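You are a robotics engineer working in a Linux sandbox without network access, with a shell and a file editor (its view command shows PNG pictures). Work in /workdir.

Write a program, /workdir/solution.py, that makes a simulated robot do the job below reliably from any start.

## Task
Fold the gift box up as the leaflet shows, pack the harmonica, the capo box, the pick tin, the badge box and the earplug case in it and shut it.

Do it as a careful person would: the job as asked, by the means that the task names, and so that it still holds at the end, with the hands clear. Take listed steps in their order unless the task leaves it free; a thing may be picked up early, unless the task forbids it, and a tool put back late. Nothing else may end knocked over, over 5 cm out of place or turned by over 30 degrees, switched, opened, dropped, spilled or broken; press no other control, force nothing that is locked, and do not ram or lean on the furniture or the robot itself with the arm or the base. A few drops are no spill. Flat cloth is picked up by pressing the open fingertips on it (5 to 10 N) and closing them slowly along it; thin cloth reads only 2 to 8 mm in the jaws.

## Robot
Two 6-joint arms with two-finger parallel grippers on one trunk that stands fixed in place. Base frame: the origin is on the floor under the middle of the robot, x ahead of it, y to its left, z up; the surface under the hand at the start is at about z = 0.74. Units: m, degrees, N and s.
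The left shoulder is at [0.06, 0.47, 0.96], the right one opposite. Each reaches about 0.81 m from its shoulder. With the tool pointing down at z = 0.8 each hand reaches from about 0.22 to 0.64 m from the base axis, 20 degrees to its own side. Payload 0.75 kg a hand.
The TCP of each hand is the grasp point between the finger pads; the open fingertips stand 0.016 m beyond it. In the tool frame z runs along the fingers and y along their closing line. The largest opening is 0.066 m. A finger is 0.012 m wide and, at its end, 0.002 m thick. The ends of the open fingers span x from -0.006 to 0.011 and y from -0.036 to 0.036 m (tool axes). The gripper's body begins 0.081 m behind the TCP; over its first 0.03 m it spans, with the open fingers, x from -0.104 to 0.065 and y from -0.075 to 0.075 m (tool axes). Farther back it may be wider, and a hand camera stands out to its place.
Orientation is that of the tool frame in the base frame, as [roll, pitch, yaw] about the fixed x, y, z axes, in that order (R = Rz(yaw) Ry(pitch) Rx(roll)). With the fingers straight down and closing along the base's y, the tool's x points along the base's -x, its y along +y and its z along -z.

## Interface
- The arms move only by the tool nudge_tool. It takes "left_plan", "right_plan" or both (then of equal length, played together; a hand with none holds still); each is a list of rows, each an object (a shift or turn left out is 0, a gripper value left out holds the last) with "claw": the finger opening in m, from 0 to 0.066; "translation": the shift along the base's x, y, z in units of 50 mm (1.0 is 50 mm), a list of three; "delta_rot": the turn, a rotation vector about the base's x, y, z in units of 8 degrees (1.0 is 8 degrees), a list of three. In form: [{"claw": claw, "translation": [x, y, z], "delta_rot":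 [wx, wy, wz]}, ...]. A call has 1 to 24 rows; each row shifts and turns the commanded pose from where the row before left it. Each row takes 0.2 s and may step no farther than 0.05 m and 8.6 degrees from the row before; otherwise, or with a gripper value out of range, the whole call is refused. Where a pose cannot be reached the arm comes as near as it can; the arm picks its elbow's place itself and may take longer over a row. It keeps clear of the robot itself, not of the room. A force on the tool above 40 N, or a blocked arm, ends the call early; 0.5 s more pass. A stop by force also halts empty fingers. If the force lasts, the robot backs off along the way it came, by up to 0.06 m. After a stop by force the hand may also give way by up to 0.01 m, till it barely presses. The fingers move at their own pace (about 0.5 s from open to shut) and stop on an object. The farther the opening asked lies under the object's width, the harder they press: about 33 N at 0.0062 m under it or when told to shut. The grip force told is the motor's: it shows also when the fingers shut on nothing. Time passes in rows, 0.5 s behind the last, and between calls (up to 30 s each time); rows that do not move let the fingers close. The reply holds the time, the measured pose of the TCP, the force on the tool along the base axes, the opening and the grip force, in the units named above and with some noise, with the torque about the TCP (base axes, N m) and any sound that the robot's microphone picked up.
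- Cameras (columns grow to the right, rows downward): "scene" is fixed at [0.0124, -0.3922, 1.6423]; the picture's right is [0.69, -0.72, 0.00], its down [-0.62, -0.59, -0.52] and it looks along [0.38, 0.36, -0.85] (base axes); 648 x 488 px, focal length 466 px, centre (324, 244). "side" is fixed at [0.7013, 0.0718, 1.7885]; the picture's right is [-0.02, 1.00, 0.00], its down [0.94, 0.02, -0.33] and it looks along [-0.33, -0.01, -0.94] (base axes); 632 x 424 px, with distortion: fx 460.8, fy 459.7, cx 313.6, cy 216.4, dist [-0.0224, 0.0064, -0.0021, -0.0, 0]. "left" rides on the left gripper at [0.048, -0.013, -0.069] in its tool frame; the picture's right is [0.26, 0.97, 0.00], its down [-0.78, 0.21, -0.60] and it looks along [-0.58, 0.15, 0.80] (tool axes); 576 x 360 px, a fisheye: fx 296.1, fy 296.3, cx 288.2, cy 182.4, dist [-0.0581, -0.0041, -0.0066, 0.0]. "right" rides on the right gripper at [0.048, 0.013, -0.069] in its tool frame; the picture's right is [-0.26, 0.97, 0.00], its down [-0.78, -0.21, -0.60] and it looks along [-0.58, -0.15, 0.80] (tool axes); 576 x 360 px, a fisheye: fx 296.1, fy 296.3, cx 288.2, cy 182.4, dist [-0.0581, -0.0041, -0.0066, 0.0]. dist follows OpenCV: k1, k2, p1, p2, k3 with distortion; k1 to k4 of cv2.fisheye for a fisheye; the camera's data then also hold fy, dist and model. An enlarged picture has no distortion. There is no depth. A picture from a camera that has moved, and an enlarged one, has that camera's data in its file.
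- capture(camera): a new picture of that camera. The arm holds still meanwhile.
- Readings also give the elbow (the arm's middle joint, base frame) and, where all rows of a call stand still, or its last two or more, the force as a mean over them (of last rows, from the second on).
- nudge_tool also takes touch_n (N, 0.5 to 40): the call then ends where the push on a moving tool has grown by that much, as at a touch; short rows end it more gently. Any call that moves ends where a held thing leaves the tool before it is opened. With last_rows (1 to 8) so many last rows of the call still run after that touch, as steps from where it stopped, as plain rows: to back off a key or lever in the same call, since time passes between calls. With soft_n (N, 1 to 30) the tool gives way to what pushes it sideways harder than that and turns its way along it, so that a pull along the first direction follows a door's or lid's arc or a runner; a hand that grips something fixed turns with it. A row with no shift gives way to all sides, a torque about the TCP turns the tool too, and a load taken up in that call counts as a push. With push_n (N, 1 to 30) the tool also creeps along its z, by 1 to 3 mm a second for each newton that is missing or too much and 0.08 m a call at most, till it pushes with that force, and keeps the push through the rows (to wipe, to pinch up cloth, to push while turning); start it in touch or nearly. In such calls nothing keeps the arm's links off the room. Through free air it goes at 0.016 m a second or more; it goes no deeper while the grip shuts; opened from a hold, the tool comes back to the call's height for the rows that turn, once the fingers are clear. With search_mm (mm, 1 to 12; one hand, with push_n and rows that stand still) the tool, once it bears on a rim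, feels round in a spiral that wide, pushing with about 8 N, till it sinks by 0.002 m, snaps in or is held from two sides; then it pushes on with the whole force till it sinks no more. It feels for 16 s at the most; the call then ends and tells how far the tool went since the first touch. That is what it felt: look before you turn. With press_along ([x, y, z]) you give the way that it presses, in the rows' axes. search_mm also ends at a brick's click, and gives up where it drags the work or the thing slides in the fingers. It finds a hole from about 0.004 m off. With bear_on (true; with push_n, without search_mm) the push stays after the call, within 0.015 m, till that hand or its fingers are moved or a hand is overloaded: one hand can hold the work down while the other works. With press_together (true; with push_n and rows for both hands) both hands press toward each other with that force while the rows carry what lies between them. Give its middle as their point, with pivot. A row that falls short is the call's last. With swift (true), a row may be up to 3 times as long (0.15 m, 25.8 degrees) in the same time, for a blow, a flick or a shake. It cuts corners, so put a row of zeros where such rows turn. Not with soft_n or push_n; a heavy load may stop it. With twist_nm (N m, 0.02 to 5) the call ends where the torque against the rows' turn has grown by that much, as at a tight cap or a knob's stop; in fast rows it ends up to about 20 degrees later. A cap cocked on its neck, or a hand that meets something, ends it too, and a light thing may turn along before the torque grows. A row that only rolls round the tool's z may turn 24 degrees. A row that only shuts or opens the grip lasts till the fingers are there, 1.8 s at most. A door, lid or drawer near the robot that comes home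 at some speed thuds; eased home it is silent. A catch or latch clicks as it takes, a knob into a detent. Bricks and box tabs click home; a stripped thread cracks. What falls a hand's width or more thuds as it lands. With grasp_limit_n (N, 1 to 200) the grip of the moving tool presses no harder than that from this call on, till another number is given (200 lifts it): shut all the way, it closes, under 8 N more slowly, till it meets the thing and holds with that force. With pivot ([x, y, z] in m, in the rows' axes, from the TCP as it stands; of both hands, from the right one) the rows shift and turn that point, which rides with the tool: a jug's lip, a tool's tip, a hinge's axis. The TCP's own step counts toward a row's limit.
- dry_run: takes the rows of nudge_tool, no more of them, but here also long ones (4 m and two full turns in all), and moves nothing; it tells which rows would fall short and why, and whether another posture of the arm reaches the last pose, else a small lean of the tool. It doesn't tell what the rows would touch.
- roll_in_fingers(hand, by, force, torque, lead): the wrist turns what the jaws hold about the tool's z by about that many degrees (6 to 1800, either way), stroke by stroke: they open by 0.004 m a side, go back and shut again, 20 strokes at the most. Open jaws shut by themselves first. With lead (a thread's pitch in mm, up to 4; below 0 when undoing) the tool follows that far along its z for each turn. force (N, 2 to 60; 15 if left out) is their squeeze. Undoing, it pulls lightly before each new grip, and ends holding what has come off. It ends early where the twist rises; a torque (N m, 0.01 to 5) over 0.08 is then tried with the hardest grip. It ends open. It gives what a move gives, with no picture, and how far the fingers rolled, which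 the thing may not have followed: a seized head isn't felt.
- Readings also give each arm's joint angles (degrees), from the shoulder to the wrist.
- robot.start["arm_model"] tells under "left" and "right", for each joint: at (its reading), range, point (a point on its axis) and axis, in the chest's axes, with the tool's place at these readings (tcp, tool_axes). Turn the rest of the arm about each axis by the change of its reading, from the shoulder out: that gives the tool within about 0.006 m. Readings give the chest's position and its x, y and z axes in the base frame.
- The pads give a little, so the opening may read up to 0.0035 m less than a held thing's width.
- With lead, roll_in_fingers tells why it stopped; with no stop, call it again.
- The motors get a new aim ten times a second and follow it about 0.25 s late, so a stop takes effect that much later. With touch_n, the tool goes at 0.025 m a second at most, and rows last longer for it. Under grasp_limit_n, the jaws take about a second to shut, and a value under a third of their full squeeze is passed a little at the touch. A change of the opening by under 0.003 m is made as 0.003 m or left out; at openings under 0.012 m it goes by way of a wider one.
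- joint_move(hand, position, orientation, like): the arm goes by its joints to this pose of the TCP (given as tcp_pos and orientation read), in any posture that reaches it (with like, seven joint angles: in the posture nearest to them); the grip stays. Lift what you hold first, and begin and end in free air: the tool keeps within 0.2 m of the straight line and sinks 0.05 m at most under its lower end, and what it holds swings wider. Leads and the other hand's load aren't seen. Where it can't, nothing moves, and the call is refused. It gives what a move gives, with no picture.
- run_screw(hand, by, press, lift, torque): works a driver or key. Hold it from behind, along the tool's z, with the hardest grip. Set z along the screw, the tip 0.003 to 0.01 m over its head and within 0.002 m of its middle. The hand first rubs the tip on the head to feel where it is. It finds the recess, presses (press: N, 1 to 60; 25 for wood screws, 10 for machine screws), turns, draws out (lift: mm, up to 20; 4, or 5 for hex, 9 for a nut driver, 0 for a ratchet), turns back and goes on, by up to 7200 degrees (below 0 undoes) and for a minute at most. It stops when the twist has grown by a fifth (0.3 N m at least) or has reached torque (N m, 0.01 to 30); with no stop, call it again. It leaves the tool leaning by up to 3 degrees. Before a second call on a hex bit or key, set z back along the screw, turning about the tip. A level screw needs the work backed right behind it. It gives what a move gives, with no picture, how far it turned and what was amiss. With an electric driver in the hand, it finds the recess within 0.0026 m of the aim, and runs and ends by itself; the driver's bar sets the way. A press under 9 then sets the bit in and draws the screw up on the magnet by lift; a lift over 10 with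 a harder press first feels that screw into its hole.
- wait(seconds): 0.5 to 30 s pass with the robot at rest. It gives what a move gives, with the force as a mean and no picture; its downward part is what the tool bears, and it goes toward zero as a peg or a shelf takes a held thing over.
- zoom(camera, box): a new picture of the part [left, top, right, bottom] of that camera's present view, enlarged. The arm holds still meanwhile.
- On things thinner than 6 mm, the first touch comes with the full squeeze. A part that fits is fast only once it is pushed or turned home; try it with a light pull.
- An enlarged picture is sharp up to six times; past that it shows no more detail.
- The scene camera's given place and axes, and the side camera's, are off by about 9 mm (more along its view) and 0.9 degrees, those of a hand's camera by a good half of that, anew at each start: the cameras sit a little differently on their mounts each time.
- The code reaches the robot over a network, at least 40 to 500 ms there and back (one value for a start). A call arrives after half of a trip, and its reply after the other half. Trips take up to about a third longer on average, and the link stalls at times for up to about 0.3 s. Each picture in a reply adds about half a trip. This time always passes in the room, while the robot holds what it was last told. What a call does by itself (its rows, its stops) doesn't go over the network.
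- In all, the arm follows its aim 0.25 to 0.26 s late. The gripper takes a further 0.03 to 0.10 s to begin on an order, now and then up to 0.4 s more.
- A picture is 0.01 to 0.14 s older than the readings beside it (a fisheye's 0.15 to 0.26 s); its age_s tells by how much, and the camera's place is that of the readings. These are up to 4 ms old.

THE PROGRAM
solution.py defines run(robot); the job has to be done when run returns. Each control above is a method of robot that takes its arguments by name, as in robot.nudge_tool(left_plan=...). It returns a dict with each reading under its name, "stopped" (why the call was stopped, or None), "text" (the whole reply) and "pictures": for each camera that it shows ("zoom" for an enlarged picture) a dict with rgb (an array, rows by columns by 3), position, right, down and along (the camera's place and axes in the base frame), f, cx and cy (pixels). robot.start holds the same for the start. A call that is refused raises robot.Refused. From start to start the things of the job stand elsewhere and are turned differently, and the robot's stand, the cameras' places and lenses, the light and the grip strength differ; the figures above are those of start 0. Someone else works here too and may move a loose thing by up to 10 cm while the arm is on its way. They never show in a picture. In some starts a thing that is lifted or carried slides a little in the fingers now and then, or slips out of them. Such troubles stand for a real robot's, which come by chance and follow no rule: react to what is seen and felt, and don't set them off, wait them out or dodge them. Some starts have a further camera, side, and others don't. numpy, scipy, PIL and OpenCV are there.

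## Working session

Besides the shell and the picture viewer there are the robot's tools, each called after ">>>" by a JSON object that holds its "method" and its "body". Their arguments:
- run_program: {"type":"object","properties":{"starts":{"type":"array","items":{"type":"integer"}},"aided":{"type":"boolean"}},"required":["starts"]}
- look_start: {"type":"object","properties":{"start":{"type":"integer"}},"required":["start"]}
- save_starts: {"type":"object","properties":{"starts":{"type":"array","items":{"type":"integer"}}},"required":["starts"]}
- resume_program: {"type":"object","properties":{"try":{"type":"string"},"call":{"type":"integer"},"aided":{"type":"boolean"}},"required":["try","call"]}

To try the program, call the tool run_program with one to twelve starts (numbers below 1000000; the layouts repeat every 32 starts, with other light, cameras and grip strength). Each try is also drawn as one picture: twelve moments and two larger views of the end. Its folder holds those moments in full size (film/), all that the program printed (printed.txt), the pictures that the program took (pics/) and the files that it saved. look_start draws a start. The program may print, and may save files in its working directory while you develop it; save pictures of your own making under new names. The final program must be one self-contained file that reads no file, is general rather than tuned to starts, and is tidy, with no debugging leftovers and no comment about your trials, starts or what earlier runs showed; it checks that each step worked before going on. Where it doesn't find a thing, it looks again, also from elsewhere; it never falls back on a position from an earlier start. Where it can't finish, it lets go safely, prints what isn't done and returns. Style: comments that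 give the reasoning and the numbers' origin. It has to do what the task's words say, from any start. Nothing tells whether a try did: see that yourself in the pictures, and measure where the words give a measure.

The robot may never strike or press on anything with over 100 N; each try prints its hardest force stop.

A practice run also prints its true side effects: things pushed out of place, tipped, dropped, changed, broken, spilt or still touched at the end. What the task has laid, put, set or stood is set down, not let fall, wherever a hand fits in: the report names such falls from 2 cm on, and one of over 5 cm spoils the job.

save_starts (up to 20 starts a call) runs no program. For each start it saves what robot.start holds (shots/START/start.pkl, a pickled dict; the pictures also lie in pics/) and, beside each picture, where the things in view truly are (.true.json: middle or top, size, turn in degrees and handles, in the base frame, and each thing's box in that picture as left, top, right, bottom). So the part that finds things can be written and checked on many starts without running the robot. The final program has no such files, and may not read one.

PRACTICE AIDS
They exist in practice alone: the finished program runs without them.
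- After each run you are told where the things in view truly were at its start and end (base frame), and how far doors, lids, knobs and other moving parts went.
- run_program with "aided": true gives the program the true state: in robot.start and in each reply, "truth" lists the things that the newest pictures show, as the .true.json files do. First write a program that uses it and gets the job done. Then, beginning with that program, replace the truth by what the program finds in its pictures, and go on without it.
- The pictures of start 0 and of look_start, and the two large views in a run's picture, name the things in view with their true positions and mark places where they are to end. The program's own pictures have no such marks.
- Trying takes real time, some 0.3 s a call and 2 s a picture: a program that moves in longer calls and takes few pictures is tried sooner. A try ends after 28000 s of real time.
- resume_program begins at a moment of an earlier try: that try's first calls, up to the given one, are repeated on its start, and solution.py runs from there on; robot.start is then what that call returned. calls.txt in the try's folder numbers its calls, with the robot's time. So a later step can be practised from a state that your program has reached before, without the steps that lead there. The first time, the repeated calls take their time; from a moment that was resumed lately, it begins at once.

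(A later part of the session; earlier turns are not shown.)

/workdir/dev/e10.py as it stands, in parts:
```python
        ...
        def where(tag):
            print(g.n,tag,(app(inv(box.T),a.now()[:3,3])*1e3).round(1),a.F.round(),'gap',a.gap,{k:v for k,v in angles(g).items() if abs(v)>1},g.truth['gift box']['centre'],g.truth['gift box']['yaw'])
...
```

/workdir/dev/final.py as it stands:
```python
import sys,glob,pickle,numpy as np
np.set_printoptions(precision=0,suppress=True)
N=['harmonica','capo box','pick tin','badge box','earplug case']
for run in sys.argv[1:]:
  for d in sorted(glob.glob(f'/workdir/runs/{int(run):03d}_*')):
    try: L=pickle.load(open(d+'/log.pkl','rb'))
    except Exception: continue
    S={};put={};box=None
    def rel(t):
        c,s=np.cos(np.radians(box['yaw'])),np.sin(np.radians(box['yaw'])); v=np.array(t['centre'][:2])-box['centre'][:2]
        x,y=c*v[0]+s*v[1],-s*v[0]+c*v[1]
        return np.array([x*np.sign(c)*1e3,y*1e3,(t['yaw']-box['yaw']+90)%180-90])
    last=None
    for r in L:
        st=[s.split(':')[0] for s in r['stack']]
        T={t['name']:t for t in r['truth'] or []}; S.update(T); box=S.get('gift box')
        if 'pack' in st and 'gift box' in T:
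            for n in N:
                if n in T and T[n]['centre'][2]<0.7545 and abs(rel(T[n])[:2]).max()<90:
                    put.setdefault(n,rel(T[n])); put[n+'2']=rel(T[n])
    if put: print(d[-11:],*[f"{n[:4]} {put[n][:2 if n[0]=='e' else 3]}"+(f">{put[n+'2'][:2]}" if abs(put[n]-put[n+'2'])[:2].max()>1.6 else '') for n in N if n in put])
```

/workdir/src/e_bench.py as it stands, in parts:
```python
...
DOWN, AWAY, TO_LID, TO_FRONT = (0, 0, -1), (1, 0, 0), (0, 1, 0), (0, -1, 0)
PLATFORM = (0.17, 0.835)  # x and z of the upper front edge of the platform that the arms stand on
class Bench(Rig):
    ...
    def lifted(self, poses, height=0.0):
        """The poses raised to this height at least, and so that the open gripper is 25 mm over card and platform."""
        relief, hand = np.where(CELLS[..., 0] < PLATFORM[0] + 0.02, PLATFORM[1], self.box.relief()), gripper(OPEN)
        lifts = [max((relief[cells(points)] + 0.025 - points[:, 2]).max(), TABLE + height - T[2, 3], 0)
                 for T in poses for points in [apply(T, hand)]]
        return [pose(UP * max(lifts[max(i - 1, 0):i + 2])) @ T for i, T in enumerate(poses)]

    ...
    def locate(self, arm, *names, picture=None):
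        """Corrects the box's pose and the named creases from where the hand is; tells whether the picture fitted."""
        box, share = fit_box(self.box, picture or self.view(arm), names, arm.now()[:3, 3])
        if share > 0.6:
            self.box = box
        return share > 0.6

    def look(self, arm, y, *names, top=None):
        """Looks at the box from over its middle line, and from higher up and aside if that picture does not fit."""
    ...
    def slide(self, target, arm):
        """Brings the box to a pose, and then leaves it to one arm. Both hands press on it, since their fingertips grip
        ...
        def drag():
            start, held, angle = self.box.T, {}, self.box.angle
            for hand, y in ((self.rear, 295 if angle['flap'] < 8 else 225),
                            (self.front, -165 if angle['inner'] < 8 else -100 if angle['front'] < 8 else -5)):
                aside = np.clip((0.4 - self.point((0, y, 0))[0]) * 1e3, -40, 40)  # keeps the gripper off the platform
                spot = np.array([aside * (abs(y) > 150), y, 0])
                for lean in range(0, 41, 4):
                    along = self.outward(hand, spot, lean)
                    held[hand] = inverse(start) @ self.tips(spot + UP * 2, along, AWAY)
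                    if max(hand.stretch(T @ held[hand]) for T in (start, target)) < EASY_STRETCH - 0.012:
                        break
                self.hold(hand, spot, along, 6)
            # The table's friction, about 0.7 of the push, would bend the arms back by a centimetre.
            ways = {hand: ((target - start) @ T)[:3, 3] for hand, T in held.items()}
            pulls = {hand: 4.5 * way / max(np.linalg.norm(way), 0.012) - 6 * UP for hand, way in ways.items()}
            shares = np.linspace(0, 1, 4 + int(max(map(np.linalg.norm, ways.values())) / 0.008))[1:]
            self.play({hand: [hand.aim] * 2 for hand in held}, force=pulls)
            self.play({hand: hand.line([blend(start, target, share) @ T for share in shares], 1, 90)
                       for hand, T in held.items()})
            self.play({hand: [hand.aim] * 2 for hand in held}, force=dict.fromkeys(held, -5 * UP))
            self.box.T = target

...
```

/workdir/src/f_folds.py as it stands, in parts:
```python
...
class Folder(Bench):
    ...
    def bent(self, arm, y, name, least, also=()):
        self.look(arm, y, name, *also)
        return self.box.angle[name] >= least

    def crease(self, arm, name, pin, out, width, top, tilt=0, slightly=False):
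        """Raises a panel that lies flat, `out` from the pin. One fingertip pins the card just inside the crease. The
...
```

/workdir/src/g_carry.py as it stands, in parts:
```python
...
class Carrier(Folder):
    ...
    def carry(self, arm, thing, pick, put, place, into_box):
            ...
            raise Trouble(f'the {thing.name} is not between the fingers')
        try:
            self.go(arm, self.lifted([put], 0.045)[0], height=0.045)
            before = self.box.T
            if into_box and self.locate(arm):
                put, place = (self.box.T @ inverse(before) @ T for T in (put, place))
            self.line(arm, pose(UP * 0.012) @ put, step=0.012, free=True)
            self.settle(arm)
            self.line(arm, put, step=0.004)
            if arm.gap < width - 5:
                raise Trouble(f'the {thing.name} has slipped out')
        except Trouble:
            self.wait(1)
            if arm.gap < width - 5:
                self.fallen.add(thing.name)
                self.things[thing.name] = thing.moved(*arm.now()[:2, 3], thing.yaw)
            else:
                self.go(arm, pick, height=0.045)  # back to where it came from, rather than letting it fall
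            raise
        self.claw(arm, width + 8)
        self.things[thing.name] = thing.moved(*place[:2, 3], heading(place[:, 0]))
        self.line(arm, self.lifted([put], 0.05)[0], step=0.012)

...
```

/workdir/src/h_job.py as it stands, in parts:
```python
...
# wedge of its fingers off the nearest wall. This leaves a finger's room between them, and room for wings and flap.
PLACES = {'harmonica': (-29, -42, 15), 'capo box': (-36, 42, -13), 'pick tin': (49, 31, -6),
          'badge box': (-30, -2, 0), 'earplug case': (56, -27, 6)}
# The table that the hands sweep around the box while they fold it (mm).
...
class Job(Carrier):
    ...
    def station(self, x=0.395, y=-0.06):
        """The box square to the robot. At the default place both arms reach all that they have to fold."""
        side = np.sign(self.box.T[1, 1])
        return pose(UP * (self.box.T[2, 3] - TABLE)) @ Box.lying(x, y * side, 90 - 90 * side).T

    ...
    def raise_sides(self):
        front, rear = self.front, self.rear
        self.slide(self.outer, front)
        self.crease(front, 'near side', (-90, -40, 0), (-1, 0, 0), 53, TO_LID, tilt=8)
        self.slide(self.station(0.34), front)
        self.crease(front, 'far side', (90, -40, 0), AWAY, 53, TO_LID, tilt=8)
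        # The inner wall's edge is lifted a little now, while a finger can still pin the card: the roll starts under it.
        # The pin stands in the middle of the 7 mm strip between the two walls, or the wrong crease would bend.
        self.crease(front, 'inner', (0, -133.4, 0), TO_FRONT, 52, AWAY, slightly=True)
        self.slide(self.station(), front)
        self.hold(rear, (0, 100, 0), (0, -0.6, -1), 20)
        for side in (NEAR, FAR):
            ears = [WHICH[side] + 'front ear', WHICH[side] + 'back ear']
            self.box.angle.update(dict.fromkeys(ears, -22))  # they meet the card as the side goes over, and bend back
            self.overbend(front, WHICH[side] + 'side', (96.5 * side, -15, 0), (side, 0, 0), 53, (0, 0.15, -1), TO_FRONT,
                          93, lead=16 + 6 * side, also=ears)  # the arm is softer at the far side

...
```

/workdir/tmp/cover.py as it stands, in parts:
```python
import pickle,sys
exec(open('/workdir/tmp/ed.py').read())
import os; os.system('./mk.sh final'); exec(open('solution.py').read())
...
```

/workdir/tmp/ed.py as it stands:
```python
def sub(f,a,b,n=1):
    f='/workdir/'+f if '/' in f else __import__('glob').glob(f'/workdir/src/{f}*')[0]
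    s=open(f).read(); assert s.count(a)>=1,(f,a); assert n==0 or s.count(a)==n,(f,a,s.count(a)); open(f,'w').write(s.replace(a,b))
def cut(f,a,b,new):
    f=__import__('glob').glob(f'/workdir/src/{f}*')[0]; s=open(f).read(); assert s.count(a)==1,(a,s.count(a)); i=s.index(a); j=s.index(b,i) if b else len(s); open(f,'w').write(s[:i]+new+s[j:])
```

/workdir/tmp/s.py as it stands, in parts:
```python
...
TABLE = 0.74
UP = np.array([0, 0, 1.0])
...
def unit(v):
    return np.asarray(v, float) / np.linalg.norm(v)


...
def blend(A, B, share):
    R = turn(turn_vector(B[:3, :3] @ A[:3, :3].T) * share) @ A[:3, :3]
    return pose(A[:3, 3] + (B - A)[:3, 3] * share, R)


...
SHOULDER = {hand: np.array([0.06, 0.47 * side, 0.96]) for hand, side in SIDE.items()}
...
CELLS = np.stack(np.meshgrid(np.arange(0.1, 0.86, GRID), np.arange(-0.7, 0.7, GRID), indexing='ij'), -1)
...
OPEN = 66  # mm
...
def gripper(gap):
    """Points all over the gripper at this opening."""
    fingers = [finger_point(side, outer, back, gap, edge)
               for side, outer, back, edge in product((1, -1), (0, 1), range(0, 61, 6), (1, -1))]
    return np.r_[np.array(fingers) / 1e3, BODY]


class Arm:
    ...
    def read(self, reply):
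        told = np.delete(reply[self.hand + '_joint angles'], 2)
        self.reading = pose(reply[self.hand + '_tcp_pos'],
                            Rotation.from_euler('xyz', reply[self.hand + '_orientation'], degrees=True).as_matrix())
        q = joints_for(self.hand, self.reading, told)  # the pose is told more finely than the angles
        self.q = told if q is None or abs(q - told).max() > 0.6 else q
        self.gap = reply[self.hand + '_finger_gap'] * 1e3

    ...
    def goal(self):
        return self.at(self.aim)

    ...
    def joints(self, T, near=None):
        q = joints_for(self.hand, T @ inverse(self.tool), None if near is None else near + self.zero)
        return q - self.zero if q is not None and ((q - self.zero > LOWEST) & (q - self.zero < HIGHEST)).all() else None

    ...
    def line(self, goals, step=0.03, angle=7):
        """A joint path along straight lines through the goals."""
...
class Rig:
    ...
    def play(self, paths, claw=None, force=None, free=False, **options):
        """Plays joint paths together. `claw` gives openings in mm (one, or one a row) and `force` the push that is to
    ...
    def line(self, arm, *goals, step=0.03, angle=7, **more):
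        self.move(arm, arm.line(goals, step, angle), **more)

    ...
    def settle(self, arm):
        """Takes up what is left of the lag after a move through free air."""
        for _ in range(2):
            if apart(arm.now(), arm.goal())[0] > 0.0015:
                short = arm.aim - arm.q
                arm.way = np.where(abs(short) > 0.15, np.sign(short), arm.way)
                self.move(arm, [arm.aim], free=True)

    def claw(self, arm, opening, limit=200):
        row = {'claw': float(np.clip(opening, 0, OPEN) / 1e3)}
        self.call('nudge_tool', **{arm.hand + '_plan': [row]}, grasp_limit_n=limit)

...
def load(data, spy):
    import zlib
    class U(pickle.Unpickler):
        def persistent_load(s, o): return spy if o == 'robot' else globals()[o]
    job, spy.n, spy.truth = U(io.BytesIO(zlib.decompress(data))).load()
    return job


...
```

```bash
cd /workdir && cat src/c_blank.py src/d_things.py; cat mk.sh; cat dev/hook.py
```

```text
# ------------------------------------------------------------------------------------------------- the box's model

def mirrored(outline):
    return [(-x, y) for x, y in outline[::-1]]


def symmetric(outline):
    return outline + mirrored(outline)


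# The flat blank as measured in enlarged pictures (mm). The card is 3 mm thick and bends about its middle layer.
# name: the panel that it hangs on, a point of its crease, the axis about which it folds up, its outline
CARD = 3
SIDE_WALL = [(96.5, -74), (149.6, -74), (149.6, 74), (96.5, 74)]
BACK_EAR = [(100, 73.3), (147.8, 73.3), (147.8, 113.6), (137.7, 133.3), (100, 133.3)]
FRONT_EAR = [(x, -y) for x, y in BACK_EAR[::-1]]
WING = [(91.8, 136.5), (94, 136.6), (101, 138.3), (110, 143.8), (119.3, 154), (128, 167.5), (137.2, 185.4),
        (137.2, 248.6), (91.8, 266.9)]
TAB = [(37.6, -191.3), (68.6, -191.3), (71.3, -188.2), (35, -188.2)]
PANELS = {
    'floor': (None, None, None, symmetric([(96.5, -76.5), (96.5, 76.5)])),
    'far side': ('floor', (96.5, 0), (0, -1), SIDE_WALL),
    'near side': ('floor', (-96.5, 0), (0, 1), mirrored(SIDE_WALL)),
    'far front ear': ('far side', (0, -73.3), (-1, 0), FRONT_EAR),
    'near front ear': ('near side', (0, -73.3), (-1, 0), mirrored(FRONT_EAR)),
    'far back ear': ('far side', (0, 73.3), (1, 0), BACK_EAR),
    'near back ear': ('near side', (0, 73.3), (1, 0), mirrored(BACK_EAR)),
    'front': ('floor', (0, -76.5), (-1, 0), symmetric([(98.2, -131), (98.2, -76.5)])),
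    'top': ('front', (0, -129.5), (-1, 0), symmetric([(94, -136.4), (94, -129.5)])),
    'inner': ('top', (0, -136.4), (-1, 0), symmetric([(90.7, -188.2), (94, -136.4)])),
    'far tab': ('inner', (0, 0), (1, 0), TAB),
    'near tab': ('inner', (0, 0), (1, 0), mirrored(TAB)),
    'back': ('floor', (0, 76.5), (1, 0), symmetric([(96.7, 76.5), (96.7, 130.3)])),
    'lid': ('back', (0, 129.6), (1, 0), symmetric([(93, 129.6), (93, 273.6)])),
    'far wing': ('lid', (91.8, 0), (0, -1), WING),
    'near wing': ('lid', (-91.8, 0), (0, 1), mirrored(WING)),
    'flap': ('lid', (0, 272.7), (1, 0), symmetric([(87.5, 272.7), (75.7, 318)])),
}
OUTLINES = {name: np.array(panel[3]) / 1e3 for name, panel in PANELS.items()}
NEAR, FAR = -1, 1
WHICH = {NEAR: 'near ', FAR: 'far '}


def prism(outline):
    """A panel's bounding planes (normal, offset), and points every 4 mm along its rim with their outward normals."""
    edges = np.roll(outline, -1, 0) - outline
    lengths = np.linalg.norm(edges, axis=1)
    normals = np.c_[edges[:, 1], -edges[:, 0], 0 * lengths] / lengths[:, None]
    planes = np.r_[np.c_[normals, (normals[:, :2] * outline).sum(1)], [[0, 0, 1, CARD / 1e3], [0, 0, -1, 0]]]
    rim = [np.r_[corner + edge * t / length, 0, normal]
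           for corner, edge, length, normal in zip(outline, edges, lengths, normals) if length > 0.006
           for t in np.linspace(0.002, length - 0.002, max(2, int(length / 0.004)))]
    return planes, np.array(rim)


PRISMS = {name: prism(outline) for name, outline in OUTLINES.items()}


class Box:
    """The box's pose T and the angle of each crease (0 is flat). T is a mirror image if the lid lies to the right."""

    def __init__(self, T=np.eye(4), angle=None):
        self.T, self.angle = T, {**dict.fromkeys(PANELS, 0.0), **(angle or {})}

    @staticmethod
    def lying(x, y, yaw):
        T = on_table(x, y, yaw)
        return Box(T @ np.diag([np.sign(T[0, 0]), 1, 1, 1]))

    def changed(self, shift=(0, 0, 0), angle=None):
        """The box slid by x and y (mm) and turned on the table, with some creases at other angles."""
        T = pose([shift[0] / 1e3, shift[1] / 1e3, 0]) @ about(self.T[:3, 3], UP * shift[2]) @ self.T
        return Box(T, {**self.angle, **(angle or {})})

    def frames(self):
        """For each panel, the pose that takes its points in the flat blank to where they are now."""
        frames = {None: self.T}
        for name, (parent, point, axis, _) in PANELS.items():
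            frames[name] = frames[parent]
            if self.angle[name]:
                frames[name] = frames[name] @ about(np.r_[point, CARD / 2] / 1e3, np.r_[axis, 0] * self.angle[name])
        del frames[None]
        return frames

    def place(self, panels, points):
        frames = np.array(list(self.frames().values()))[panels]
        return np.einsum('nij,nj->ni', frames[:, :3, :3], points) + frames[:, :3, 3]

    def outlines(self):
        return [apply(frame, np.c_[OUTLINES[name], 0 * OUTLINES[name][:, 0]]) for name, frame in self.frames().items()]

    def relief(self):
        """A map of how high the card reaches within 24 mm of each cell."""
        heights = np.zeros(CELLS.shape[:2], 'f')
        for name, frame in self.frames().items():
            rim = apply(frame, PRISMS[name][1][:, :3])
            points = np.concatenate(np.linspace(rim, rim.mean(0), 8))
            np.maximum.at(heights, cells(points), points[:, 2])
        return cv2.dilate(heights, cv2.getStructuringElement(cv2.MORPH_ELLIPSE, (25, 25)))

    def clearance(self, points):
        """About how far the nearest of the points is from the card."""
        return min((apply(inverse(frame), points) @ PRISMS[name][0][:, :3].T - PRISMS[name][0][:, 3]).max(1).min()
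                   for name, frame in self.frames().items())

    def covers(self, eye, rays):
        """Which of the rays from the eye meet the card."""
        met = np.zeros(len(rays), bool)
        for name, frame in self.frames().items():
            planes = PRISMS[name][0]
            normals = planes[:, :3] @ frame[:3, :3].T
            slope = rays @ normals.T + 1e-12
            distance = (planes[:, 3] - normals @ (eye - frame[:3, 3])) / slope
            met |= np.where(slope < 0, distance, 0).max(1) < np.where(slope > 0, distance, 9).min(1)
        return met

    def silhouette(self, picture, T):
        """Points of the silhouette as seen from T: their panel, place in the flat blank, pixel and outward normal."""
        parts = []
        for i, (name, frame) in enumerate(self.frames().items()):
            rim, eye = PRISMS[name][1], apply(inverse(frame), T[:3, 3])
            edge_seen = ((eye - rim[:, :3]) * rim[:, 3:]).sum(1) > 0
            for z, outward, face_seen in ((CARD / 1e3, UP, eye[2] > CARD / 1e3), (0, -UP, eye[2] < 0)):
                flat, normal = np.split(rim[edge_seen != face_seen] + [0, 0, z, 0, 0, 0], 2, axis=1)
                parts.append((np.full(len(flat), i), flat, apply(frame, flat),
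                              np.cross(UP, normal) @ frame[:3, :3].T, (normal + outward) @ frame[:3, :3].T))
        panels, flat, points, along, outward = map(np.concatenate, zip(*parts))
        pixels = picture.project(points, T)
        normals = edge_normals(picture.project(points + along * 1e-4, T) - pixels,
                               picture.project(points + outward * 1e-4, T) - pixels)
        ok = (pixels > 3).all(1) & (pixels < np.array(picture.rgb.shape[1::-1]) - 4).all(1)
        ok &= (points - T[:3, 3]) @ T[:3, 2] > 0.02
        for beyond in (1, 5):
            ok[ok] = ~self.covers(T[:3, 3], picture.rays(pixels[ok] + normals[ok] * beyond, T))
        return panels[ok], flat[ok], pixels[ok], normals[ok]

    def agreement(self, picture, T):
        """The pixels where card is both expected and seen, less those where it is expected and table is seen."""
        if 'evidence' not in picture.colour:
            picture.colour['evidence'] = card_evidence(picture)[::2, ::2]
        mask = np.zeros(picture.colour['evidence'].shape, np.uint8)
        for name, frame in self.frames().items():
            for z in (0, CARD / 1e3):
                rim = apply(frame, PRISMS[name][1][:, :3] + UP * z)
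                cv2.fillPoly(mask, [np.round(picture.project(rim, T) * 8).astype('i')], 1, shift=4)
        return float(picture.colour['evidence'][mask > 0].sum())


def card_evidence(picture):
    return (picture.colour['card'] * 1.0 - picture.colour['wood']).astype('f')


def edge_normals(along, outward):
    normals = along[:, ::-1] * [1, -1] / (np.linalg.norm(along, axis=1, keepdims=True) + 1e-12)
    return normals * np.sign((outward * normals).sum(1))[:, None]


def across(pixels, normals, reach):
    """Half-pixel steps along the normals, and the pixels there."""
    steps = np.arange(-reach, reach + 0.1, 0.5)
    return steps, pixels[:, None] + steps[:, None] * normals[:, None]


def strongest(rise, steps):
    """Where each row of brightness rises peaks, and whether the peak stands out of the grain (4 grey levels)."""
    k, rows = np.clip(rise.argmax(1), 1, rise.shape[1] - 2), np.arange(len(rise))
    a, b, c = rise[rows, k - 1], rise[rows, k], rise[rows, k + 1]
    offset = steps[k] + np.clip((a - c) / np.minimum(a - 2 * b + c, -1e-6) / 4, -0.25, 0.25)
    return offset[:, None], (b >= a) & (b >= c) & (b > 4)


def card_edges(picture, pixels, normals, reach):
    """The nearby points where red card gives way to something light; the green channel shows that step best."""
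    r, g, b = picture.smooth.transpose(2, 0, 1)
    steps, spots = across(pixels, normals, reach + 5)
    green = picture.sample(g, spots)
    red = picture.sample((g < 0.55 * r) & (b < 0.65 * r) & (r > 35) & ~picture.colour['orange'], spots) > 0.5
    light = picture.sample((g > 0.64 * r) & (g > 0.45 * np.percentile(g, 90)), spots) > 0.5
    rise = (green[:, 11:-9] - green[:, 9:-11]) * (red[:, :-20] | red[:, 4:-16]) * light[:, 16:-4]
    offset, ok = strongest(rise, steps[10:-10])
    return pixels + offset * normals, ok


def find_blank(pictures):
    """The flat blank's rough pose from all the pictures together, and the quality of the match (1 at best)."""
    total = sum(from_above(picture, card_evidence(picture)) for picture in pictures)
    seen = sum(from_above(picture, abs(card_evidence(picture))) for picture in pictures)
    evidence, outlines = (total / (seen + 0.1)).astype('f'), list(OUTLINES.values())
    yaw = best_match(evidence, outlines, range(0, 360, 6), rim=12)[3]
    quality, *place = best_match(evidence, outlines, yaw + np.arange(-4, 5), rim=12)
    return Box.lying(*place), quality


def fit_box(box, picture, names, anchor):
    """Slides the box and turns the named creases till the model lies on the picture. The first, wide search goes by
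    the red area, the second by its edges. Gives the box and the share of the edge points that fit."""
    def changed(start, x):
        return start.changed(x[:3], {name: start.angle[name] + d for name, d in zip(names, x[3:])})

    def coarse(x):  # the penalty keeps what the picture does not show at its expected value
        return changed(box, x).agreement(picture, picture.T) - 2 * (abs(x) * ([1, 1, 2] + [0.3] * len(names))).sum()

    start = changed(box, climb(coarse, np.zeros(3 + len(names)), [12, 12, 4] + [24] * len(names))[0])

    def eye(x):
        return picture.T @ pose(x[-6:-3] / 1e3, turn(x[-3:]))

    def misfit(x):
        e = ((picture.project(changed(start, x).place(panels, flat), eye(x)) - found) * normals).sum(1)
        e /= max(reach / 6, 0.7)
        return np.r_[np.sign(e) * np.sqrt(np.log1p(e * e)), x / spread]

    # The calibrated camera may still be out by some 0.7 mm and 0.25 degrees.
    spread = np.r_[8, 8, 3, [12] * len(names), [0.7] * 3, [0.25] * 3]
    x = np.zeros(len(spread))
    for reach in (16, 10, 6, 3):
        panels, flat, pixels, normals = changed(start, x).silhouette(picture, eye(x))
        found, ok = card_edges(picture, pixels, normals, reach) if len(pixels) else (pixels, np.zeros(0, bool))
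        if ok.sum() < 25:
            return box, 0.0
        panels, flat, found, normals = panels[ok], flat[ok], found[ok], normals[ok]
        result = least_squares(misfit, x, xtol=1e-4, ftol=1e-4, x_scale=spread)
        x = result.x
    # What the fit blamed on the camera holds for the fingers too, so the box is told as it lies from them.
    slip = apply(picture.T @ inverse(eye(x)), anchor) - anchor
    return changed(start, x).changed([*slip[:2] * 1e3, 0]), (abs(result.fun[:-len(x)]) < 1.25).mean()


# ------------------------------------------------------------------------------------------------------- calibration

def camera_from_blank(picture, box):
    """The camera's pose as the flat blank's outline tells it, the point that it was turned about and the covariance."""
    hub = apply(picture.T, [0, 0, 0.1])

    def eye(x):
        return pose(x[:3]) @ about(hub, x[3:]) @ picture.T

    def misfit(x):
        return np.r_[((picture.project(points, eye(x)) - found) * normals).sum(1) / max(reach / 6, 0.5),
                     x[:3] / 0.03, x[3:] / 7]

    x = np.zeros(6)
    x[[0, 1, 5]] = climb(lambda v: box.agreement(picture, eye(np.r_[v[:2], 0, 0, 0, v[2]])) - 500 * abs(v[:2]).sum(),
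                         np.zeros(3), [0.016, 0.016, 3])[0]
    for reach in (40, 28, 16, 8, 4, 3):
        panels, flat, pixels, normals = box.silhouette(picture, eye(x))
        found, ok = card_edges(picture, pixels, normals, reach) if len(pixels) else (pixels, np.zeros(0, bool))
        if ok.sum() < 50:
            return None
        points, found, normals = box.place(panels, flat)[ok], found[ok], normals[ok]
        result = least_squares(misfit, x, loss='cauchy', x_scale=[1e-3] * 3 + [0.3] * 3, xtol=1e-4)
        x = result.x
    if (abs(result.fun[:-6]) < 1.4).mean() < 0.8:
        return None
    return eye(x), hub, np.linalg.inv(result.jac.T @ result.jac)


def camera_from_fingers(pictures, gap, guess):
    """The camera's pose as seen from the fingertips, from the outline of the dark fingers in the pictures' mean."""
    points, along, inside = [], [], []
    for side in (1, -1):
        for a, b, count in (((1, 1, 1), (1, 25, 1), 16), ((0, 0, 1), (0, 0, -1), 12), ((0, 1, -1), (0, 30, -1), 16)):
            a, b = (finger_point(side, outer, back, gap * 1e3 - 0.4, edge) / 1e3 for outer, back, edge in (a, b))
            points += list(np.linspace(a, b, count) if count == 16 else np.linspace(a, b, count + 2)[1:-1])
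            along += [(b - a) * 0.01] * count
            inside += [[0, side * (gap / 2 + 0.003), -0.012]] * count
    points, picture = np.array(points), pictures[0]
    bright = np.mean([p.smooth[..., 0] for p in pictures], 0)

    def eye(x):
        return pose(x[:3]) @ about(guess[:3, 3], x[3:]) @ guess

    def misfit(x):  # the camera is told better in angle than in place, so the angle is kept stiff at first
        return np.r_[((picture.project(points, eye(x)) - found) * normals).sum(1)[ok] / max(reach / 6, 0.5),
                     x[:3] / 0.01, x[3:] / (0.5 if reach < 10 else 0.05)]

    x = np.zeros(6)
    for reach in (35, 25, 15, 8, 4, 3):
        pixels = picture.project(points, eye(x))
        normals = edge_normals(picture.project(points + along, eye(x)) - pixels,
                               pixels - picture.project(inside, eye(x)))
        steps, spots = across(pixels, normals, reach + 1)
        profile = picture.sample(bright, spots)
        offset, ok = strongest(profile[:, 2:] - profile[:, :-2], steps[1:-1])
        found = pixels + offset * normals
        result = least_squares(misfit, x, loss='cauchy', x_scale=[1e-3] * 3 + [0.3] * 3)
        x = result.x
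    return eye(x), (abs(result.fun[:-6]) < 1.5).sum() / len(points)


def calibrate(shots, box, mounts):
    """Finds the blank's pose, the joints' zero errors and the cameras' mounts that explain all the shots at once.
    A shot is the hand, its joint readings and what camera_from_blank gave; `mounts` are the mounts as told."""
    def unpack(x):
        T = pose(UP * x[2] / 1e3) @ box.changed(x[[0, 1, 3]]).T
        return T, {hand: (np.r_[v[:5], 0], pose(v[5:8] / 1e3) @ mounts[hand] @ pose(R=turn(v[8:])))
                   for hand, v in zip(mounts, x[4:].reshape(-1, 11))}

    def misfit(x):
        T, arms = unpack(x)
        rows = []
        for (hand, q, camera, hub, _), weight in zip(shots, weights):
            error = box.T @ inverse(T) @ forward(hand, q + arms[hand][0]) @ arms[hand][1] @ inverse(camera)
            rows += list(weight @ np.r_[apply(error, hub) - hub, turn_vector(error[:3, :3])])
        return np.r_[rows, x / spread] / 2

    # Play in the joints adds some 0.5 mm and 0.12 degrees to each shot's own uncertainty.
    weights = [np.linalg.cholesky(np.linalg.inv(shot[4] + np.diag([0.0005] * 3 + [0.12] * 3) ** 2)).T for shot in shots]
    spread = np.r_[20, 20, 1, 3, np.tile([3] * 5 + [12] * 3 + [3] * 3, len(mounts))]
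    return unpack(least_squares(misfit, np.zeros(len(spread)), loss='soft_l1').x)


# ----------------------------------------------------------------------------------------------- the things to pack

# name: length, width and height in mm; the colours that it shows; those of its print and glare, which decide nothing
THINGS = {
    'harmonica': ((102, 27, 20), ('pale', 'brass'), ('yellow',)),
    'capo box': ((82, 36, 20), ('green',), ('pale',)),
    'pick tin': ((56, 40, 18), ('yellow',), ('pale', 'brass')),
    'badge box': ((72, 34, 18), ('blue',), ('pale',)),
    'earplug case': ((42, 42, 20), ('orange',), ('pale', 'brass')),
}


class Thing:
    """One of the things, lying at x, y with its length along yaw. The size (mm) tells which face is down."""

    def __init__(self, name, x, y, yaw, size=None, floor=0.0):
        self.name, self.size, self.floor = name, np.array(THINGS[name][0] if size is None else size), floor
        self.T = pose(UP * floor) @ on_table(x, y, yaw)
        self.xy, self.yaw = np.array([x, y]), yaw
        self.round = name == 'earplug case' and self.size[0] == self.size[1]

    def moved(self, x, y, yaw):
        return Thing(self.name, x, y, yaw, self.size, self.floor)

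    def footprint(self, margin=0):
        """Its outline in its own axes."""
        corners = np.array(cos_sin(np.arange(0, 360, 20))).T if self.round else [(1, 1), (-1, 1), (-1, -1), (1, -1)]
        return np.array(corners) * (self.size[:2] / 2 + margin) / 1e3

    def corners(self, margin=0):
        outline = self.footprint(margin)
        return apply(self.T, [[x, y, z] for z in (0, self.size[2] / 1e3) for x, y in outline])

    def outline(self, margin=0):
        return self.corners(margin)[:len(self.footprint())]

    def clearance(self, points):
        x, y, z = abs(apply(inverse(self.T), points)).T
        beyond = [np.hypot(x, y) - self.size[0] / 2e3] if self.round else [x - self.size[0] / 2e3, y - self.size[1] / 2e3]
        return np.max([*beyond, z - self.size[2] / 1e3], 0).min()


def likeness(picture, name):
    """+1 where the picture has the thing's colours, -1 where it has others, 0 where it is dark (fingers, print)."""
    _, own, neutral = THINGS[name]
    colour = picture.colour
    layer = np.where(sum(colour[c] for c in ('wood', 'card', 'green', 'blue', 'yellow', 'orange', 'pale')), -1.0, 0.0)
    layer[sum(colour[c] for c in neutral) > 0] = 0
    layer[sum(colour[c] for c in own) > 0] = 1
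    # Pale patches far longer than any of the things are the leaflet, the floor or a wall.
    count, patches, stats, _ = cv2.connectedComponentsWithStats(
        cv2.morphologyEx(colour['pale'].astype(np.uint8), cv2.MORPH_OPEN, np.ones((3, 3), np.uint8)))
    for i in 1 + np.flatnonzero(stats[1:count, cv2.CC_STAT_AREA] > 150):
        rays = picture.rays(np.argwhere(patches == i)[::7, ::-1])
        spots = rays[:, :2] * (picture.T[2, 3] - TABLE - 0.02) / np.maximum(-rays[:, 2:], 0.1)
        if np.ptp(spots, axis=0).max() > 0.16:
            layer[patches == i] = -1
    return layer.astype('f')


def fit_thing(picture, thing, layer):
    """Slides and turns the thing till its silhouette covers its colours; also gives how well it does (1 at best)."""
    def silhouette(x, margin=0):
        hull = cv2.convexHull(picture.project(thing.moved(*x).corners(margin)).astype('f'))
        return cv2.fillConvexPoly(np.zeros(layer.shape, np.uint8), np.round(hull * 16).astype('i'), 1, shift=4)

    def score(x):
        inside = silhouette(x)
        return cv2.mean(layer, inside)[0] - cv2.mean(layer, silhouette(x, 7) - inside)[0]

    x, best = climb(score, [*thing.xy, thing.yaw], [0.006, 0.006, 8])
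    pixels = picture.project(thing.moved(*x).corners())
    whole = (pixels > 0).all() and (pixels < layer.shape[::-1]).all()
    return thing.moved(*x), best / 2 * whole


def find_thing(picture, name, region, floor=0.0, tumbled=False):
    """The best match for a thing within a region of the table's map, and its quality. A thing that has fallen may
    lie on its side."""
    length, width, height = THINGS[name][0]
    layer = likeness(picture, name)
    fits = []
    for size in [(length, width, height), (length, height, width)][:1 + tumbled]:
        thing = Thing(name, 0, 0, 0, size, floor)
        evidence = np.where(region, from_above(picture, layer, floor + size[2] / 2e3), -1).astype('f')
        _, *x = best_match(evidence, [thing.footprint(2)], [0] if thing.round else range(0, 180, 12), rim=4)
        fits.append(fit_thing(picture, thing.moved(*x), layer))
    return max(fits, key=lambda fit: fit[1])


#!/bin/bash
# mk.sh final | mk.sh [python line appended after the hook]
cd /workdir
python3 - "$@" <<'PY'
import sys,glob
s='\n\n\n'.join(open(f).read().strip('\n') for f in sorted(glob.glob('src/*.py')))+'\n'
if sys.argv[1:]!=['final']: s+=open('dev/hook.py').read()+'\n'.join(sys.argv[1:])+'\n'
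open('solution.py','w').write(s)
PY


# ================================================================================================ development hook
import pickle, io, sys, traceback
np.set_printoptions(precision=1, suppress=True, linewidth=200)
RESUME = None
QUIET = False


class Spy:
    def __init__(s, robot):
        s.robot, s.start, s.Refused, s.n, s.truth, s.log, s.said = robot, robot.start, robot.Refused, 0, {}, [], {}
        s.note(robot.start)

    def note(s, r):
        for t in r.get('truth', []):
            s.truth[t['name']] = dict(t, n=s.n)

    def __getattr__(s, name):
        def call(**kw):
            r = getattr(s.robot, name)(**kw)
            s.n += 1
            s.note(r)
            odd = [l[:330 if 'reach' in l else 60] for l in r['text'].split('\n') if l and not l.startswith(('left_', 'right_', 'time', 'chest', 'taken', 'left joints', 'right joints')) and 'times; it has' not in l and 'stops so far' not in l]
            if odd:
                print(s.n, '!!', odd)
            f, stack = sys._getframe(1), []
            while f:
                if f.f_code.co_name not in ('call', 'play', 'move', 'wrapped', '<lambda>', 'attempt'):
                    stack.append(f'{f.f_code.co_name}:{f.f_lineno}')
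                if f.f_code.co_name == 'run': break
                f = f.f_back
            s.log.append(dict(n=s.n, name=name, stack=stack[:-1], time=r.get('time'), text=odd, truth=r.get('truth'), F={h: r.get(h + '_contact_force') for h in SIDE}))
            return r
        return call


def dump(job):
    class P(pickle.Pickler):
        def persistent_id(s, o):
            if o is job.robot: return 'robot'
            if isinstance(o, type) and globals().get(o.__name__) is o and o.__name__ in ('Job', 'Arm', 'Box', 'Thing'): return o.__name__
    f = io.BytesIO(); P(f).dump((job, job.robot.n, job.robot.truth)); import zlib; return zlib.compress(f.getvalue(), 1)


def load(data, spy):
    import zlib
    class U(pickle.Unpickler):
        def persistent_load(s, o): return spy if o == 'robot' else globals()[o]
    job, spy.n, spy.truth = U(io.BytesIO(zlib.decompress(data))).load()
    return job


def true_angles(spy, fresh=True):
    swap = {'left': 'near', 'right': 'far'}
    if abs(spy.truth.get('gift box', {}).get('yaw', 0)) > 90: swap = {'left': 'far', 'right': 'near'}
    out = {}
    for n, t in spy.truth.items():
        if 'now' in t and (t['n'] == spy.n or not fresh):
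            w = [swap.get(x, x) for x in n[9:].split() if x != 'wall']
            out[' '.join(x for x in w if x != 'lid' or len(w) == 1)] = t['now']
    return out


def spy_on():
    call0, fit0, find0 = Rig.call, fit_box, find_thing

    def call(self, name, **kw):
        try:
            return call0(self, name, **kw)
        finally:
            L = self.robot.log
            if L and 'arms' not in L[-1] and getattr(self, 'box', None):
                L[-1]['arms'] = {h: dict(at=self.local(a.now()[:3, 3]), err=(a.now() - a.goal())[:3, 3] * 1e3, gap=a.gap, force=a.force, q=a.q, T=a.now(), cam=forward(h, a.q + a.zero) @ a.camera) for h, a in self.arms.items()}
                L[-1]['box'] = (self.box.T, dict(self.box.angle)); L[-1]['hands'] = [k[:-5] for k in kw if k.endswith('_plan')]; L[-1]['angles'] = true_angles(self.robot)
    Rig.call = call

    def fit(box, picture, names, anchor):
        b, share = fit0(box, picture, names, anchor); t = SPY.truth.get('gift box'); A = true_angles(SPY, False)
        off = '' if not t else f"off {(b.T[:2, 3] - t['centre'][:2]) * 1e3} {(heading(b.T[:, 1]) - 90 - t['yaw'] + 180) % 360 - 180:.1f}"
        SPY.log[-1]['fit'] = f"fit {share:.2f} moved {(b.T - box.T)[:2, 3] * 1e3} {off} " + ' '.join(f"{n}:{b.angle[n]:.0f}" + (f'({A[n]:.0f})' if n in A else '') for n in names)
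        if share <= 0.6: print(SPY.n, SPY.log[-1]['fit'])
        return b, share

    def find(picture, name, *a, **k):
        thing, q = find0(picture, name, *a, **k); t = SPY.truth.get(name)
        off = '' if not t else f"off {(thing.xy - t['centre'][:2]) * 1e3} {(thing.yaw - t['yaw'] + 90) % 180 - 90:.0f}"
        SPY.log[-1]['fit'] = SPY.log[-1].get('fit', '') + f" | {name} {q:.2f} " + (f"{thing.xy * 1e3} {off}" if q > 0.3 else '')
        return thing, q
    globals().update(fit_box=fit, find_thing=find)


def run(robot):
    global SPY
    SPY = spy = Spy(robot); spy_on(); states = {}
    if RESUME:
        saved = pickle.load(open(f'/workdir/runs/{RESUME[0]}/states.pkl', 'rb')); first = RESUME[1]
        job = load(saved[first][1], spy)
        if type(robot).__name__ == 'Mock': robot.adopt(job)
    else:
        job, first = Job(spy), 0
    if type(robot).__name__ == 'Mock': robot.job = job
    try:
        for i, (what, step) in enumerate(job.steps()):
            if first <= i < (RESUME[2] if RESUME and len(RESUME) > 2 else globals().get('LAST', 99)):
                states[i] = (spy.n, dump(job)); QUIET or print(f'[{i}@{spy.n}]', end=' ')
                step()
        states[i + 1] = (spy.n, dump(job))
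        print('DONE', spy.n)
    except Trouble as e:
        print('TROUBLE', what, spy.n, e)
    except Exception:
        print(traceback.format_exc()[-900:])
    finally:
        pickle.dump(states, open('states.pkl', 'wb')); pickle.dump(spy.log, open('log.pkl', 'wb'))
```

```bash
cd /workdir && cp -r src tmp/src_073 && cat > tmp/e1.py <<'EOF'
exec(open('/workdir/tmp/ed.py').read())
# 1. inner crease at the default station
sub('h', """        # The inner wall's edge is lifted a little now, while a finger can still pin the card: the roll starts under it.
        # The pin stands in the middle of the 7 mm strip between the two walls, or the wrong crease would bend.
        self.crease(front, 'inner', (0, -133.4, 0), TO_FRONT, 52, AWAY, slightly=True)
        self.slide(self.station(), front)
""", """        self.slide(self.station(), front)
        # The inner wall's edge is lifted a little now, while a finger can still pin the card: the roll starts under it.
        # The pin stands in the middle of the 7 mm strip between the two walls, or the wrong crease would bend.
        self.crease(front, 'inner', (0, -133.4, 0), TO_FRONT, 52, AWAY, slightly=True)
        self.slide(self.station(), front)
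""")
# 2. slide
cut('e', "            # The table's friction, about 0.7 of the push,", "            self.play({hand: [hand.aim] * 2 for hand in held}, force=dict", """            ways, pulls = {hand: ((target - start) @ T)[:3, 3] for hand, T in held.items()}, {}
            for hand, way in ways.items():
                # The table's friction, about 0.7 of the push, would bend the arm back by a centimetre. An arm that
                # stretches out also loses some 7 N of its push to the friction in its joints.
                stretching = way[:2] @ unit((hand.goal()[:3, 3] - SHOULDER[hand.hand])[:2]) / 0.015
                pulls[hand] = 4.5 * way / max(np.linalg.norm(way), 0.012) - (6 + 7 * np.clip(stretching, 0, 1)) * UP
            shares = np.linspace(0, 1, 5 + int(max(map(np.linalg.norm, ways.values())) / 0.008))[1:]
            for part in (shares[:2], shares[2:]):
                self.play({hand: hand.line([blend(start, target, share) @ T for share in part], 1, 90)
                           for hand, T in held.items()}, force=pulls)
""")
EOF
python3 tmp/e1.py; cat tmp/ed.py; sed -n '/def slide/,/def there/p' src/e_bench.py
```

```text
def sub(f,a,b,n=1):
    f='/workdir/'+f if '/' in f else __import__('glob').glob(f'/workdir/src/{f}*')[0]
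    s=open(f).read(); assert s.count(a)>=1,(f,a); assert n==0 or s.count(a)==n,(f,a,s.count(a)); open(f,'w').write(s.replace(a,b))
def cut(f,a,b,new):
    f=__import__('glob').glob(f'/workdir/src/{f}*')[0]; s=open(f).read(); assert s.count(a)==1,(a,s.count(a)); i=s.index(a); j=s.index(b,i) if b else len(s); open(f,'w').write(s[:i]+new+s[j:])
    def slide(self, target, arm):
        """Brings the box to a pose, and then leaves it to one arm. Both hands press on it, since their fingertips grip
        the card better than the table does. The farther apart they stand, the better they turn it, so each takes the
        outermost panel that still lies flat."""
        def drag():
            start, held, angle = self.box.T, {}, self.box.angle
            for hand, y in ((self.rear, 295 if angle['flap'] < 8 else 225),
                            (self.front, -165 if angle['inner'] < 8 else -100 if angle['front'] < 8 else -5)):
                aside = np.clip((0.4 - self.point((0, y, 0))[0]) * 1e3, -40, 40)  # keeps the gripper off the platform
                spot = np.array([aside * (abs(y) > 150), y, 0])
                for lean in range(0, 41, 4):
                    along = self.outward(hand, spot, lean)
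                    held[hand] = inverse(start) @ self.tips(spot + UP * 2, along, AWAY)
                    if max(hand.stretch(T @ held[hand]) for T in (start, target)) < EASY_STRETCH - 0.012:
                        break
                self.hold(hand, spot, along, 6)
            ways, pulls = {hand: ((target - start) @ T)[:3, 3] for hand, T in held.items()}, {}
            for hand, way in ways.items():
                # The table's friction, about 0.7 of the push, would bend the arm back by a centimetre. An arm that
                # stretches out also loses some 7 N of its push to the friction in its joints.
                stretching = way[:2] @ unit((hand.goal()[:3, 3] - SHOULDER[hand.hand])[:2]) / 0.015
                pulls[hand] = 4.5 * way / max(np.linalg.norm(way), 0.012) - (6 + 7 * np.clip(stretching, 0, 1)) * UP
            shares = np.linspace(0, 1, 5 + int(max(map(np.linalg.norm, ways.values())) / 0.008))[1:]
            for part in (shares[:2], shares[2:]):
                self.play({hand: hand.line([blend(start, target, share) @ T for share in part], 1, 90)
                           for hand, T in held.items()}, force=pulls)
            self.play({hand: [hand.aim] * 2 for hand in held}, force=dict.fromkeys(held, -5 * UP))
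            self.box.T = target

        def there():
```

```bash
cd /workdir && cat > tmp/e2.py <<'EOF'
exec(open('/workdir/tmp/ed.py').read())
sub('f', """        self.look(arm, y, name, *also)
        return self.box.angle[name] >= least
""", """        expected = self.box.angle[name]
        self.look(arm, y, name, *also)
        if self.box.angle[name] > max(expected, least) + 28:  # card only springs back: that was its outline's twin
            self.box.angle[name] = expected
            self.locate(arm)
        return self.box.angle[name] >= least
""")
sub('e', """        \"\"\"The poses raised to this height at least, and so that the open gripper is 25 mm over card and platform.\"\"\"
        relief, hand = np.where(CELLS[..., 0] < PLATFORM[0] + 0.02, PLATFORM[1], self.box.relief()), gripper(OPEN)
""", """        \"\"\"The poses raised to this height at least, and so that the open gripper is 25 mm over card and platform;
        more over the lid, whose place adds up the errors of three creases.\"\"\"
        card, hand = self.box.relief(), gripper(OPEN)
        card += 0.2 * np.maximum(card - TABLE - 0.06, 0)
        relief = np.where(CELLS[..., 0] < PLATFORM[0] + 0.02, PLATFORM[1], card)
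""")
sub('h', """PLACES = {'harmonica': (-29, -42, 15), 'capo box': (-36, 42, -13), 'pick tin': (49, 31, -6),
          'badge box': (-30, -2, 0), 'earplug case': (56, -27, 6)}""", """PLACES = {'harmonica': (-29, -41, 15), 'capo box': (-36, 44, -14), 'pick tin': (49, 31, -6),
          'badge box': (-30, 2, 0), 'earplug case': (56, -27, 6)}""")
sub('g', """            self.line(arm, put, step=0.004)
""", """            self.line(arm, put, step=0.004)
            self.settle(arm)
""")
sub('g', "self.claw(arm, width + 8)", "self.claw(arm, width + 7)")
EOF
python3 tmp/e2.py; python3 dev/final.py 73 | tail -40
```

```text
073_start37 harm [-29. -40.   1.]>[-29. -43.] capo [-32.  42.   2.]>[-32.  49.] pick [49. 30.  2.] badg [-30.  -1.   0.] earp [ 59. -28.]
073_start46 harm [-23. -40.   0.]>[-23. -41.] capo [-35.  41.   0.] pick [46. 32. -1.]
073_start47 harm [-23. -35.   0.]>[-23. -42.] capo [-34.  47.   1.] pick [50. 31. -2.] badg [-28.  -3.   1.] earp [ 60. -32.]
073_start49 harm [-25. -42.   1.]>[-26. -47.] capo [-33.  42.   1.]>[-35.  44.] pick [50. 34.  0.] badg [-33.  -4.   0.] earp [ 54. -22.]
073_start50 harm [-28. -41.  -2.]>[-27. -50.] capo [-35.  38.   1.] pick [47. 29. -1.] badg [-27.  -8.   0.]>[-28.  -6.] earp [ 60. -25.]
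073_start51 harm [-30. -44.   0.]>[-29. -53.] capo [-38.  36.  -1.]>[-39.  41.] pick [43. 27. -1.]>[45. 31.] badg [-29.  -7.   0.] earp [ 56. -23.]
073_start53 harm [-27. -39.   0.]>[-34. -41.] capo [-36.  44.  -1.]>[-39.  52.] pick [48. 30. -2.] badg [-30.  -0.   0.] earp [ 50. -24.]
073_start54 harm [-18. -36.  -1.]>[-18. -41.] capo [-34.  41.   3.]>[-34.  47.] pick [44. 36.  1.]>[43. 38.] badg [-31.  -2.   0.] earp [ 57. -25.]
073_start55 harm [-31. -37.  -1.]>[-31. -42.] capo [-34.  41.   0.]>[-35.  45.] pick [49. 31.  0.] badg [-31.  -6.   0.] earp [ 60. -30.]
073_start56 harm [-27. -39.  -1.]>[-26. -42.] capo [-31.  42.   0.]>[-32.  44.] pick [50. 29. -1.]>[48. 32.] badg [-30.  -4.   2.] earp [ 53. -23.]
073_start58 harm [-32. -41.   0.] capo [-35.  46.  -1.]>[-36.  50.] pick [48. 27.  0.] badg [-34.  -2.   0.] earp [ 55. -24.]
```

```bash
cd /workdir && cat > tmp/ff.py <<'EOF'
import pickle,glob,re,collections
for d in sorted(glob.glob('/workdir/runs/07[123]_start*')):
    try: L=pickle.load(open(d+'/log.pkl','rb'))
    except Exception: continue
    out=[]
    for e in L:
        f=e.get('fit','')
        m=re.match(r'fit ([\d.]+)',f)
        if m and float(m.group(1))<0.72:
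            out.append(f"{e['n']}:{[s.split(':')[0] for s in e['stack']][2:4]} {m.group(1)}")
    print(d[-11:],out)
EOF
python3 tmp/ff.py
```

```text
/071_start3 []
071_start30 []
071_start36 ["726:['locate', 'look'] 0.71", "807:['locate', 'carry'] 0.71"]
071_start37 []
071_start38 ["786:['locate', 'look'] 0.70", "800:['locate', 'carry'] 0.00"]
071_start39 ["804:['locate', 'carry'] 0.00"]
071_start40 ["766:['locate', 'carry'] 0.00"]
071_start41 ["773:['locate', 'carry'] 0.00"]
071_start42 ["750:['locate', 'look'] 0.68", "764:['locate', 'carry'] 0.00", "773:['view_of', 'seek'] 0.68", "874:['locate', 'look'] 0.64"]
071_start43 []
071_start44 ["786:['locate', 'carry'] 0.00"]
071_start45 ["736:['locate', 'carry'] 0.00", "792:['view_of', 'seek'] 0.69"]
073_start37 ["755:['locate', 'carry'] 0.00", "780:['locate', 'carry'] 0.00"]
073_start43 []
073_start46 ["757:['locate', 'carry'] 0.00", "830:['locate', 'carry'] 0.00", "839:['view_of', 'seek'] 0.00", "870:['locate', 'carry'] 0.00", "880:['view_of', 'seek'] 0.00"]
073_start47 ["747:['locate', 'carry'] 0.00"]
073_start49 ["728:['locate', 'carry'] 0.00", "853:['view_of', 'seek'] 0.71", "856:['locate', 'look'] 0.68"]
073_start50 ["836:['locate', 'carry'] 0.00"]
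073_start51 ["831:['locate', 'carry'] 0.00"]
073_start53 ["773:['locate', 'carry'] 0.00", "783:['view_of', 'seek'] 0.71", "881:['view_of', 'seek'] 0.59", "884:['locate', 'look'] 0.67"]
073_start54 []
073_start55 ["837:['locate', 'look'] 0.71"]
073_start56 ["709:['locate', 'look'] 0.69", "827:['locate', 'look'] 0.71"]
073_start58 []
```

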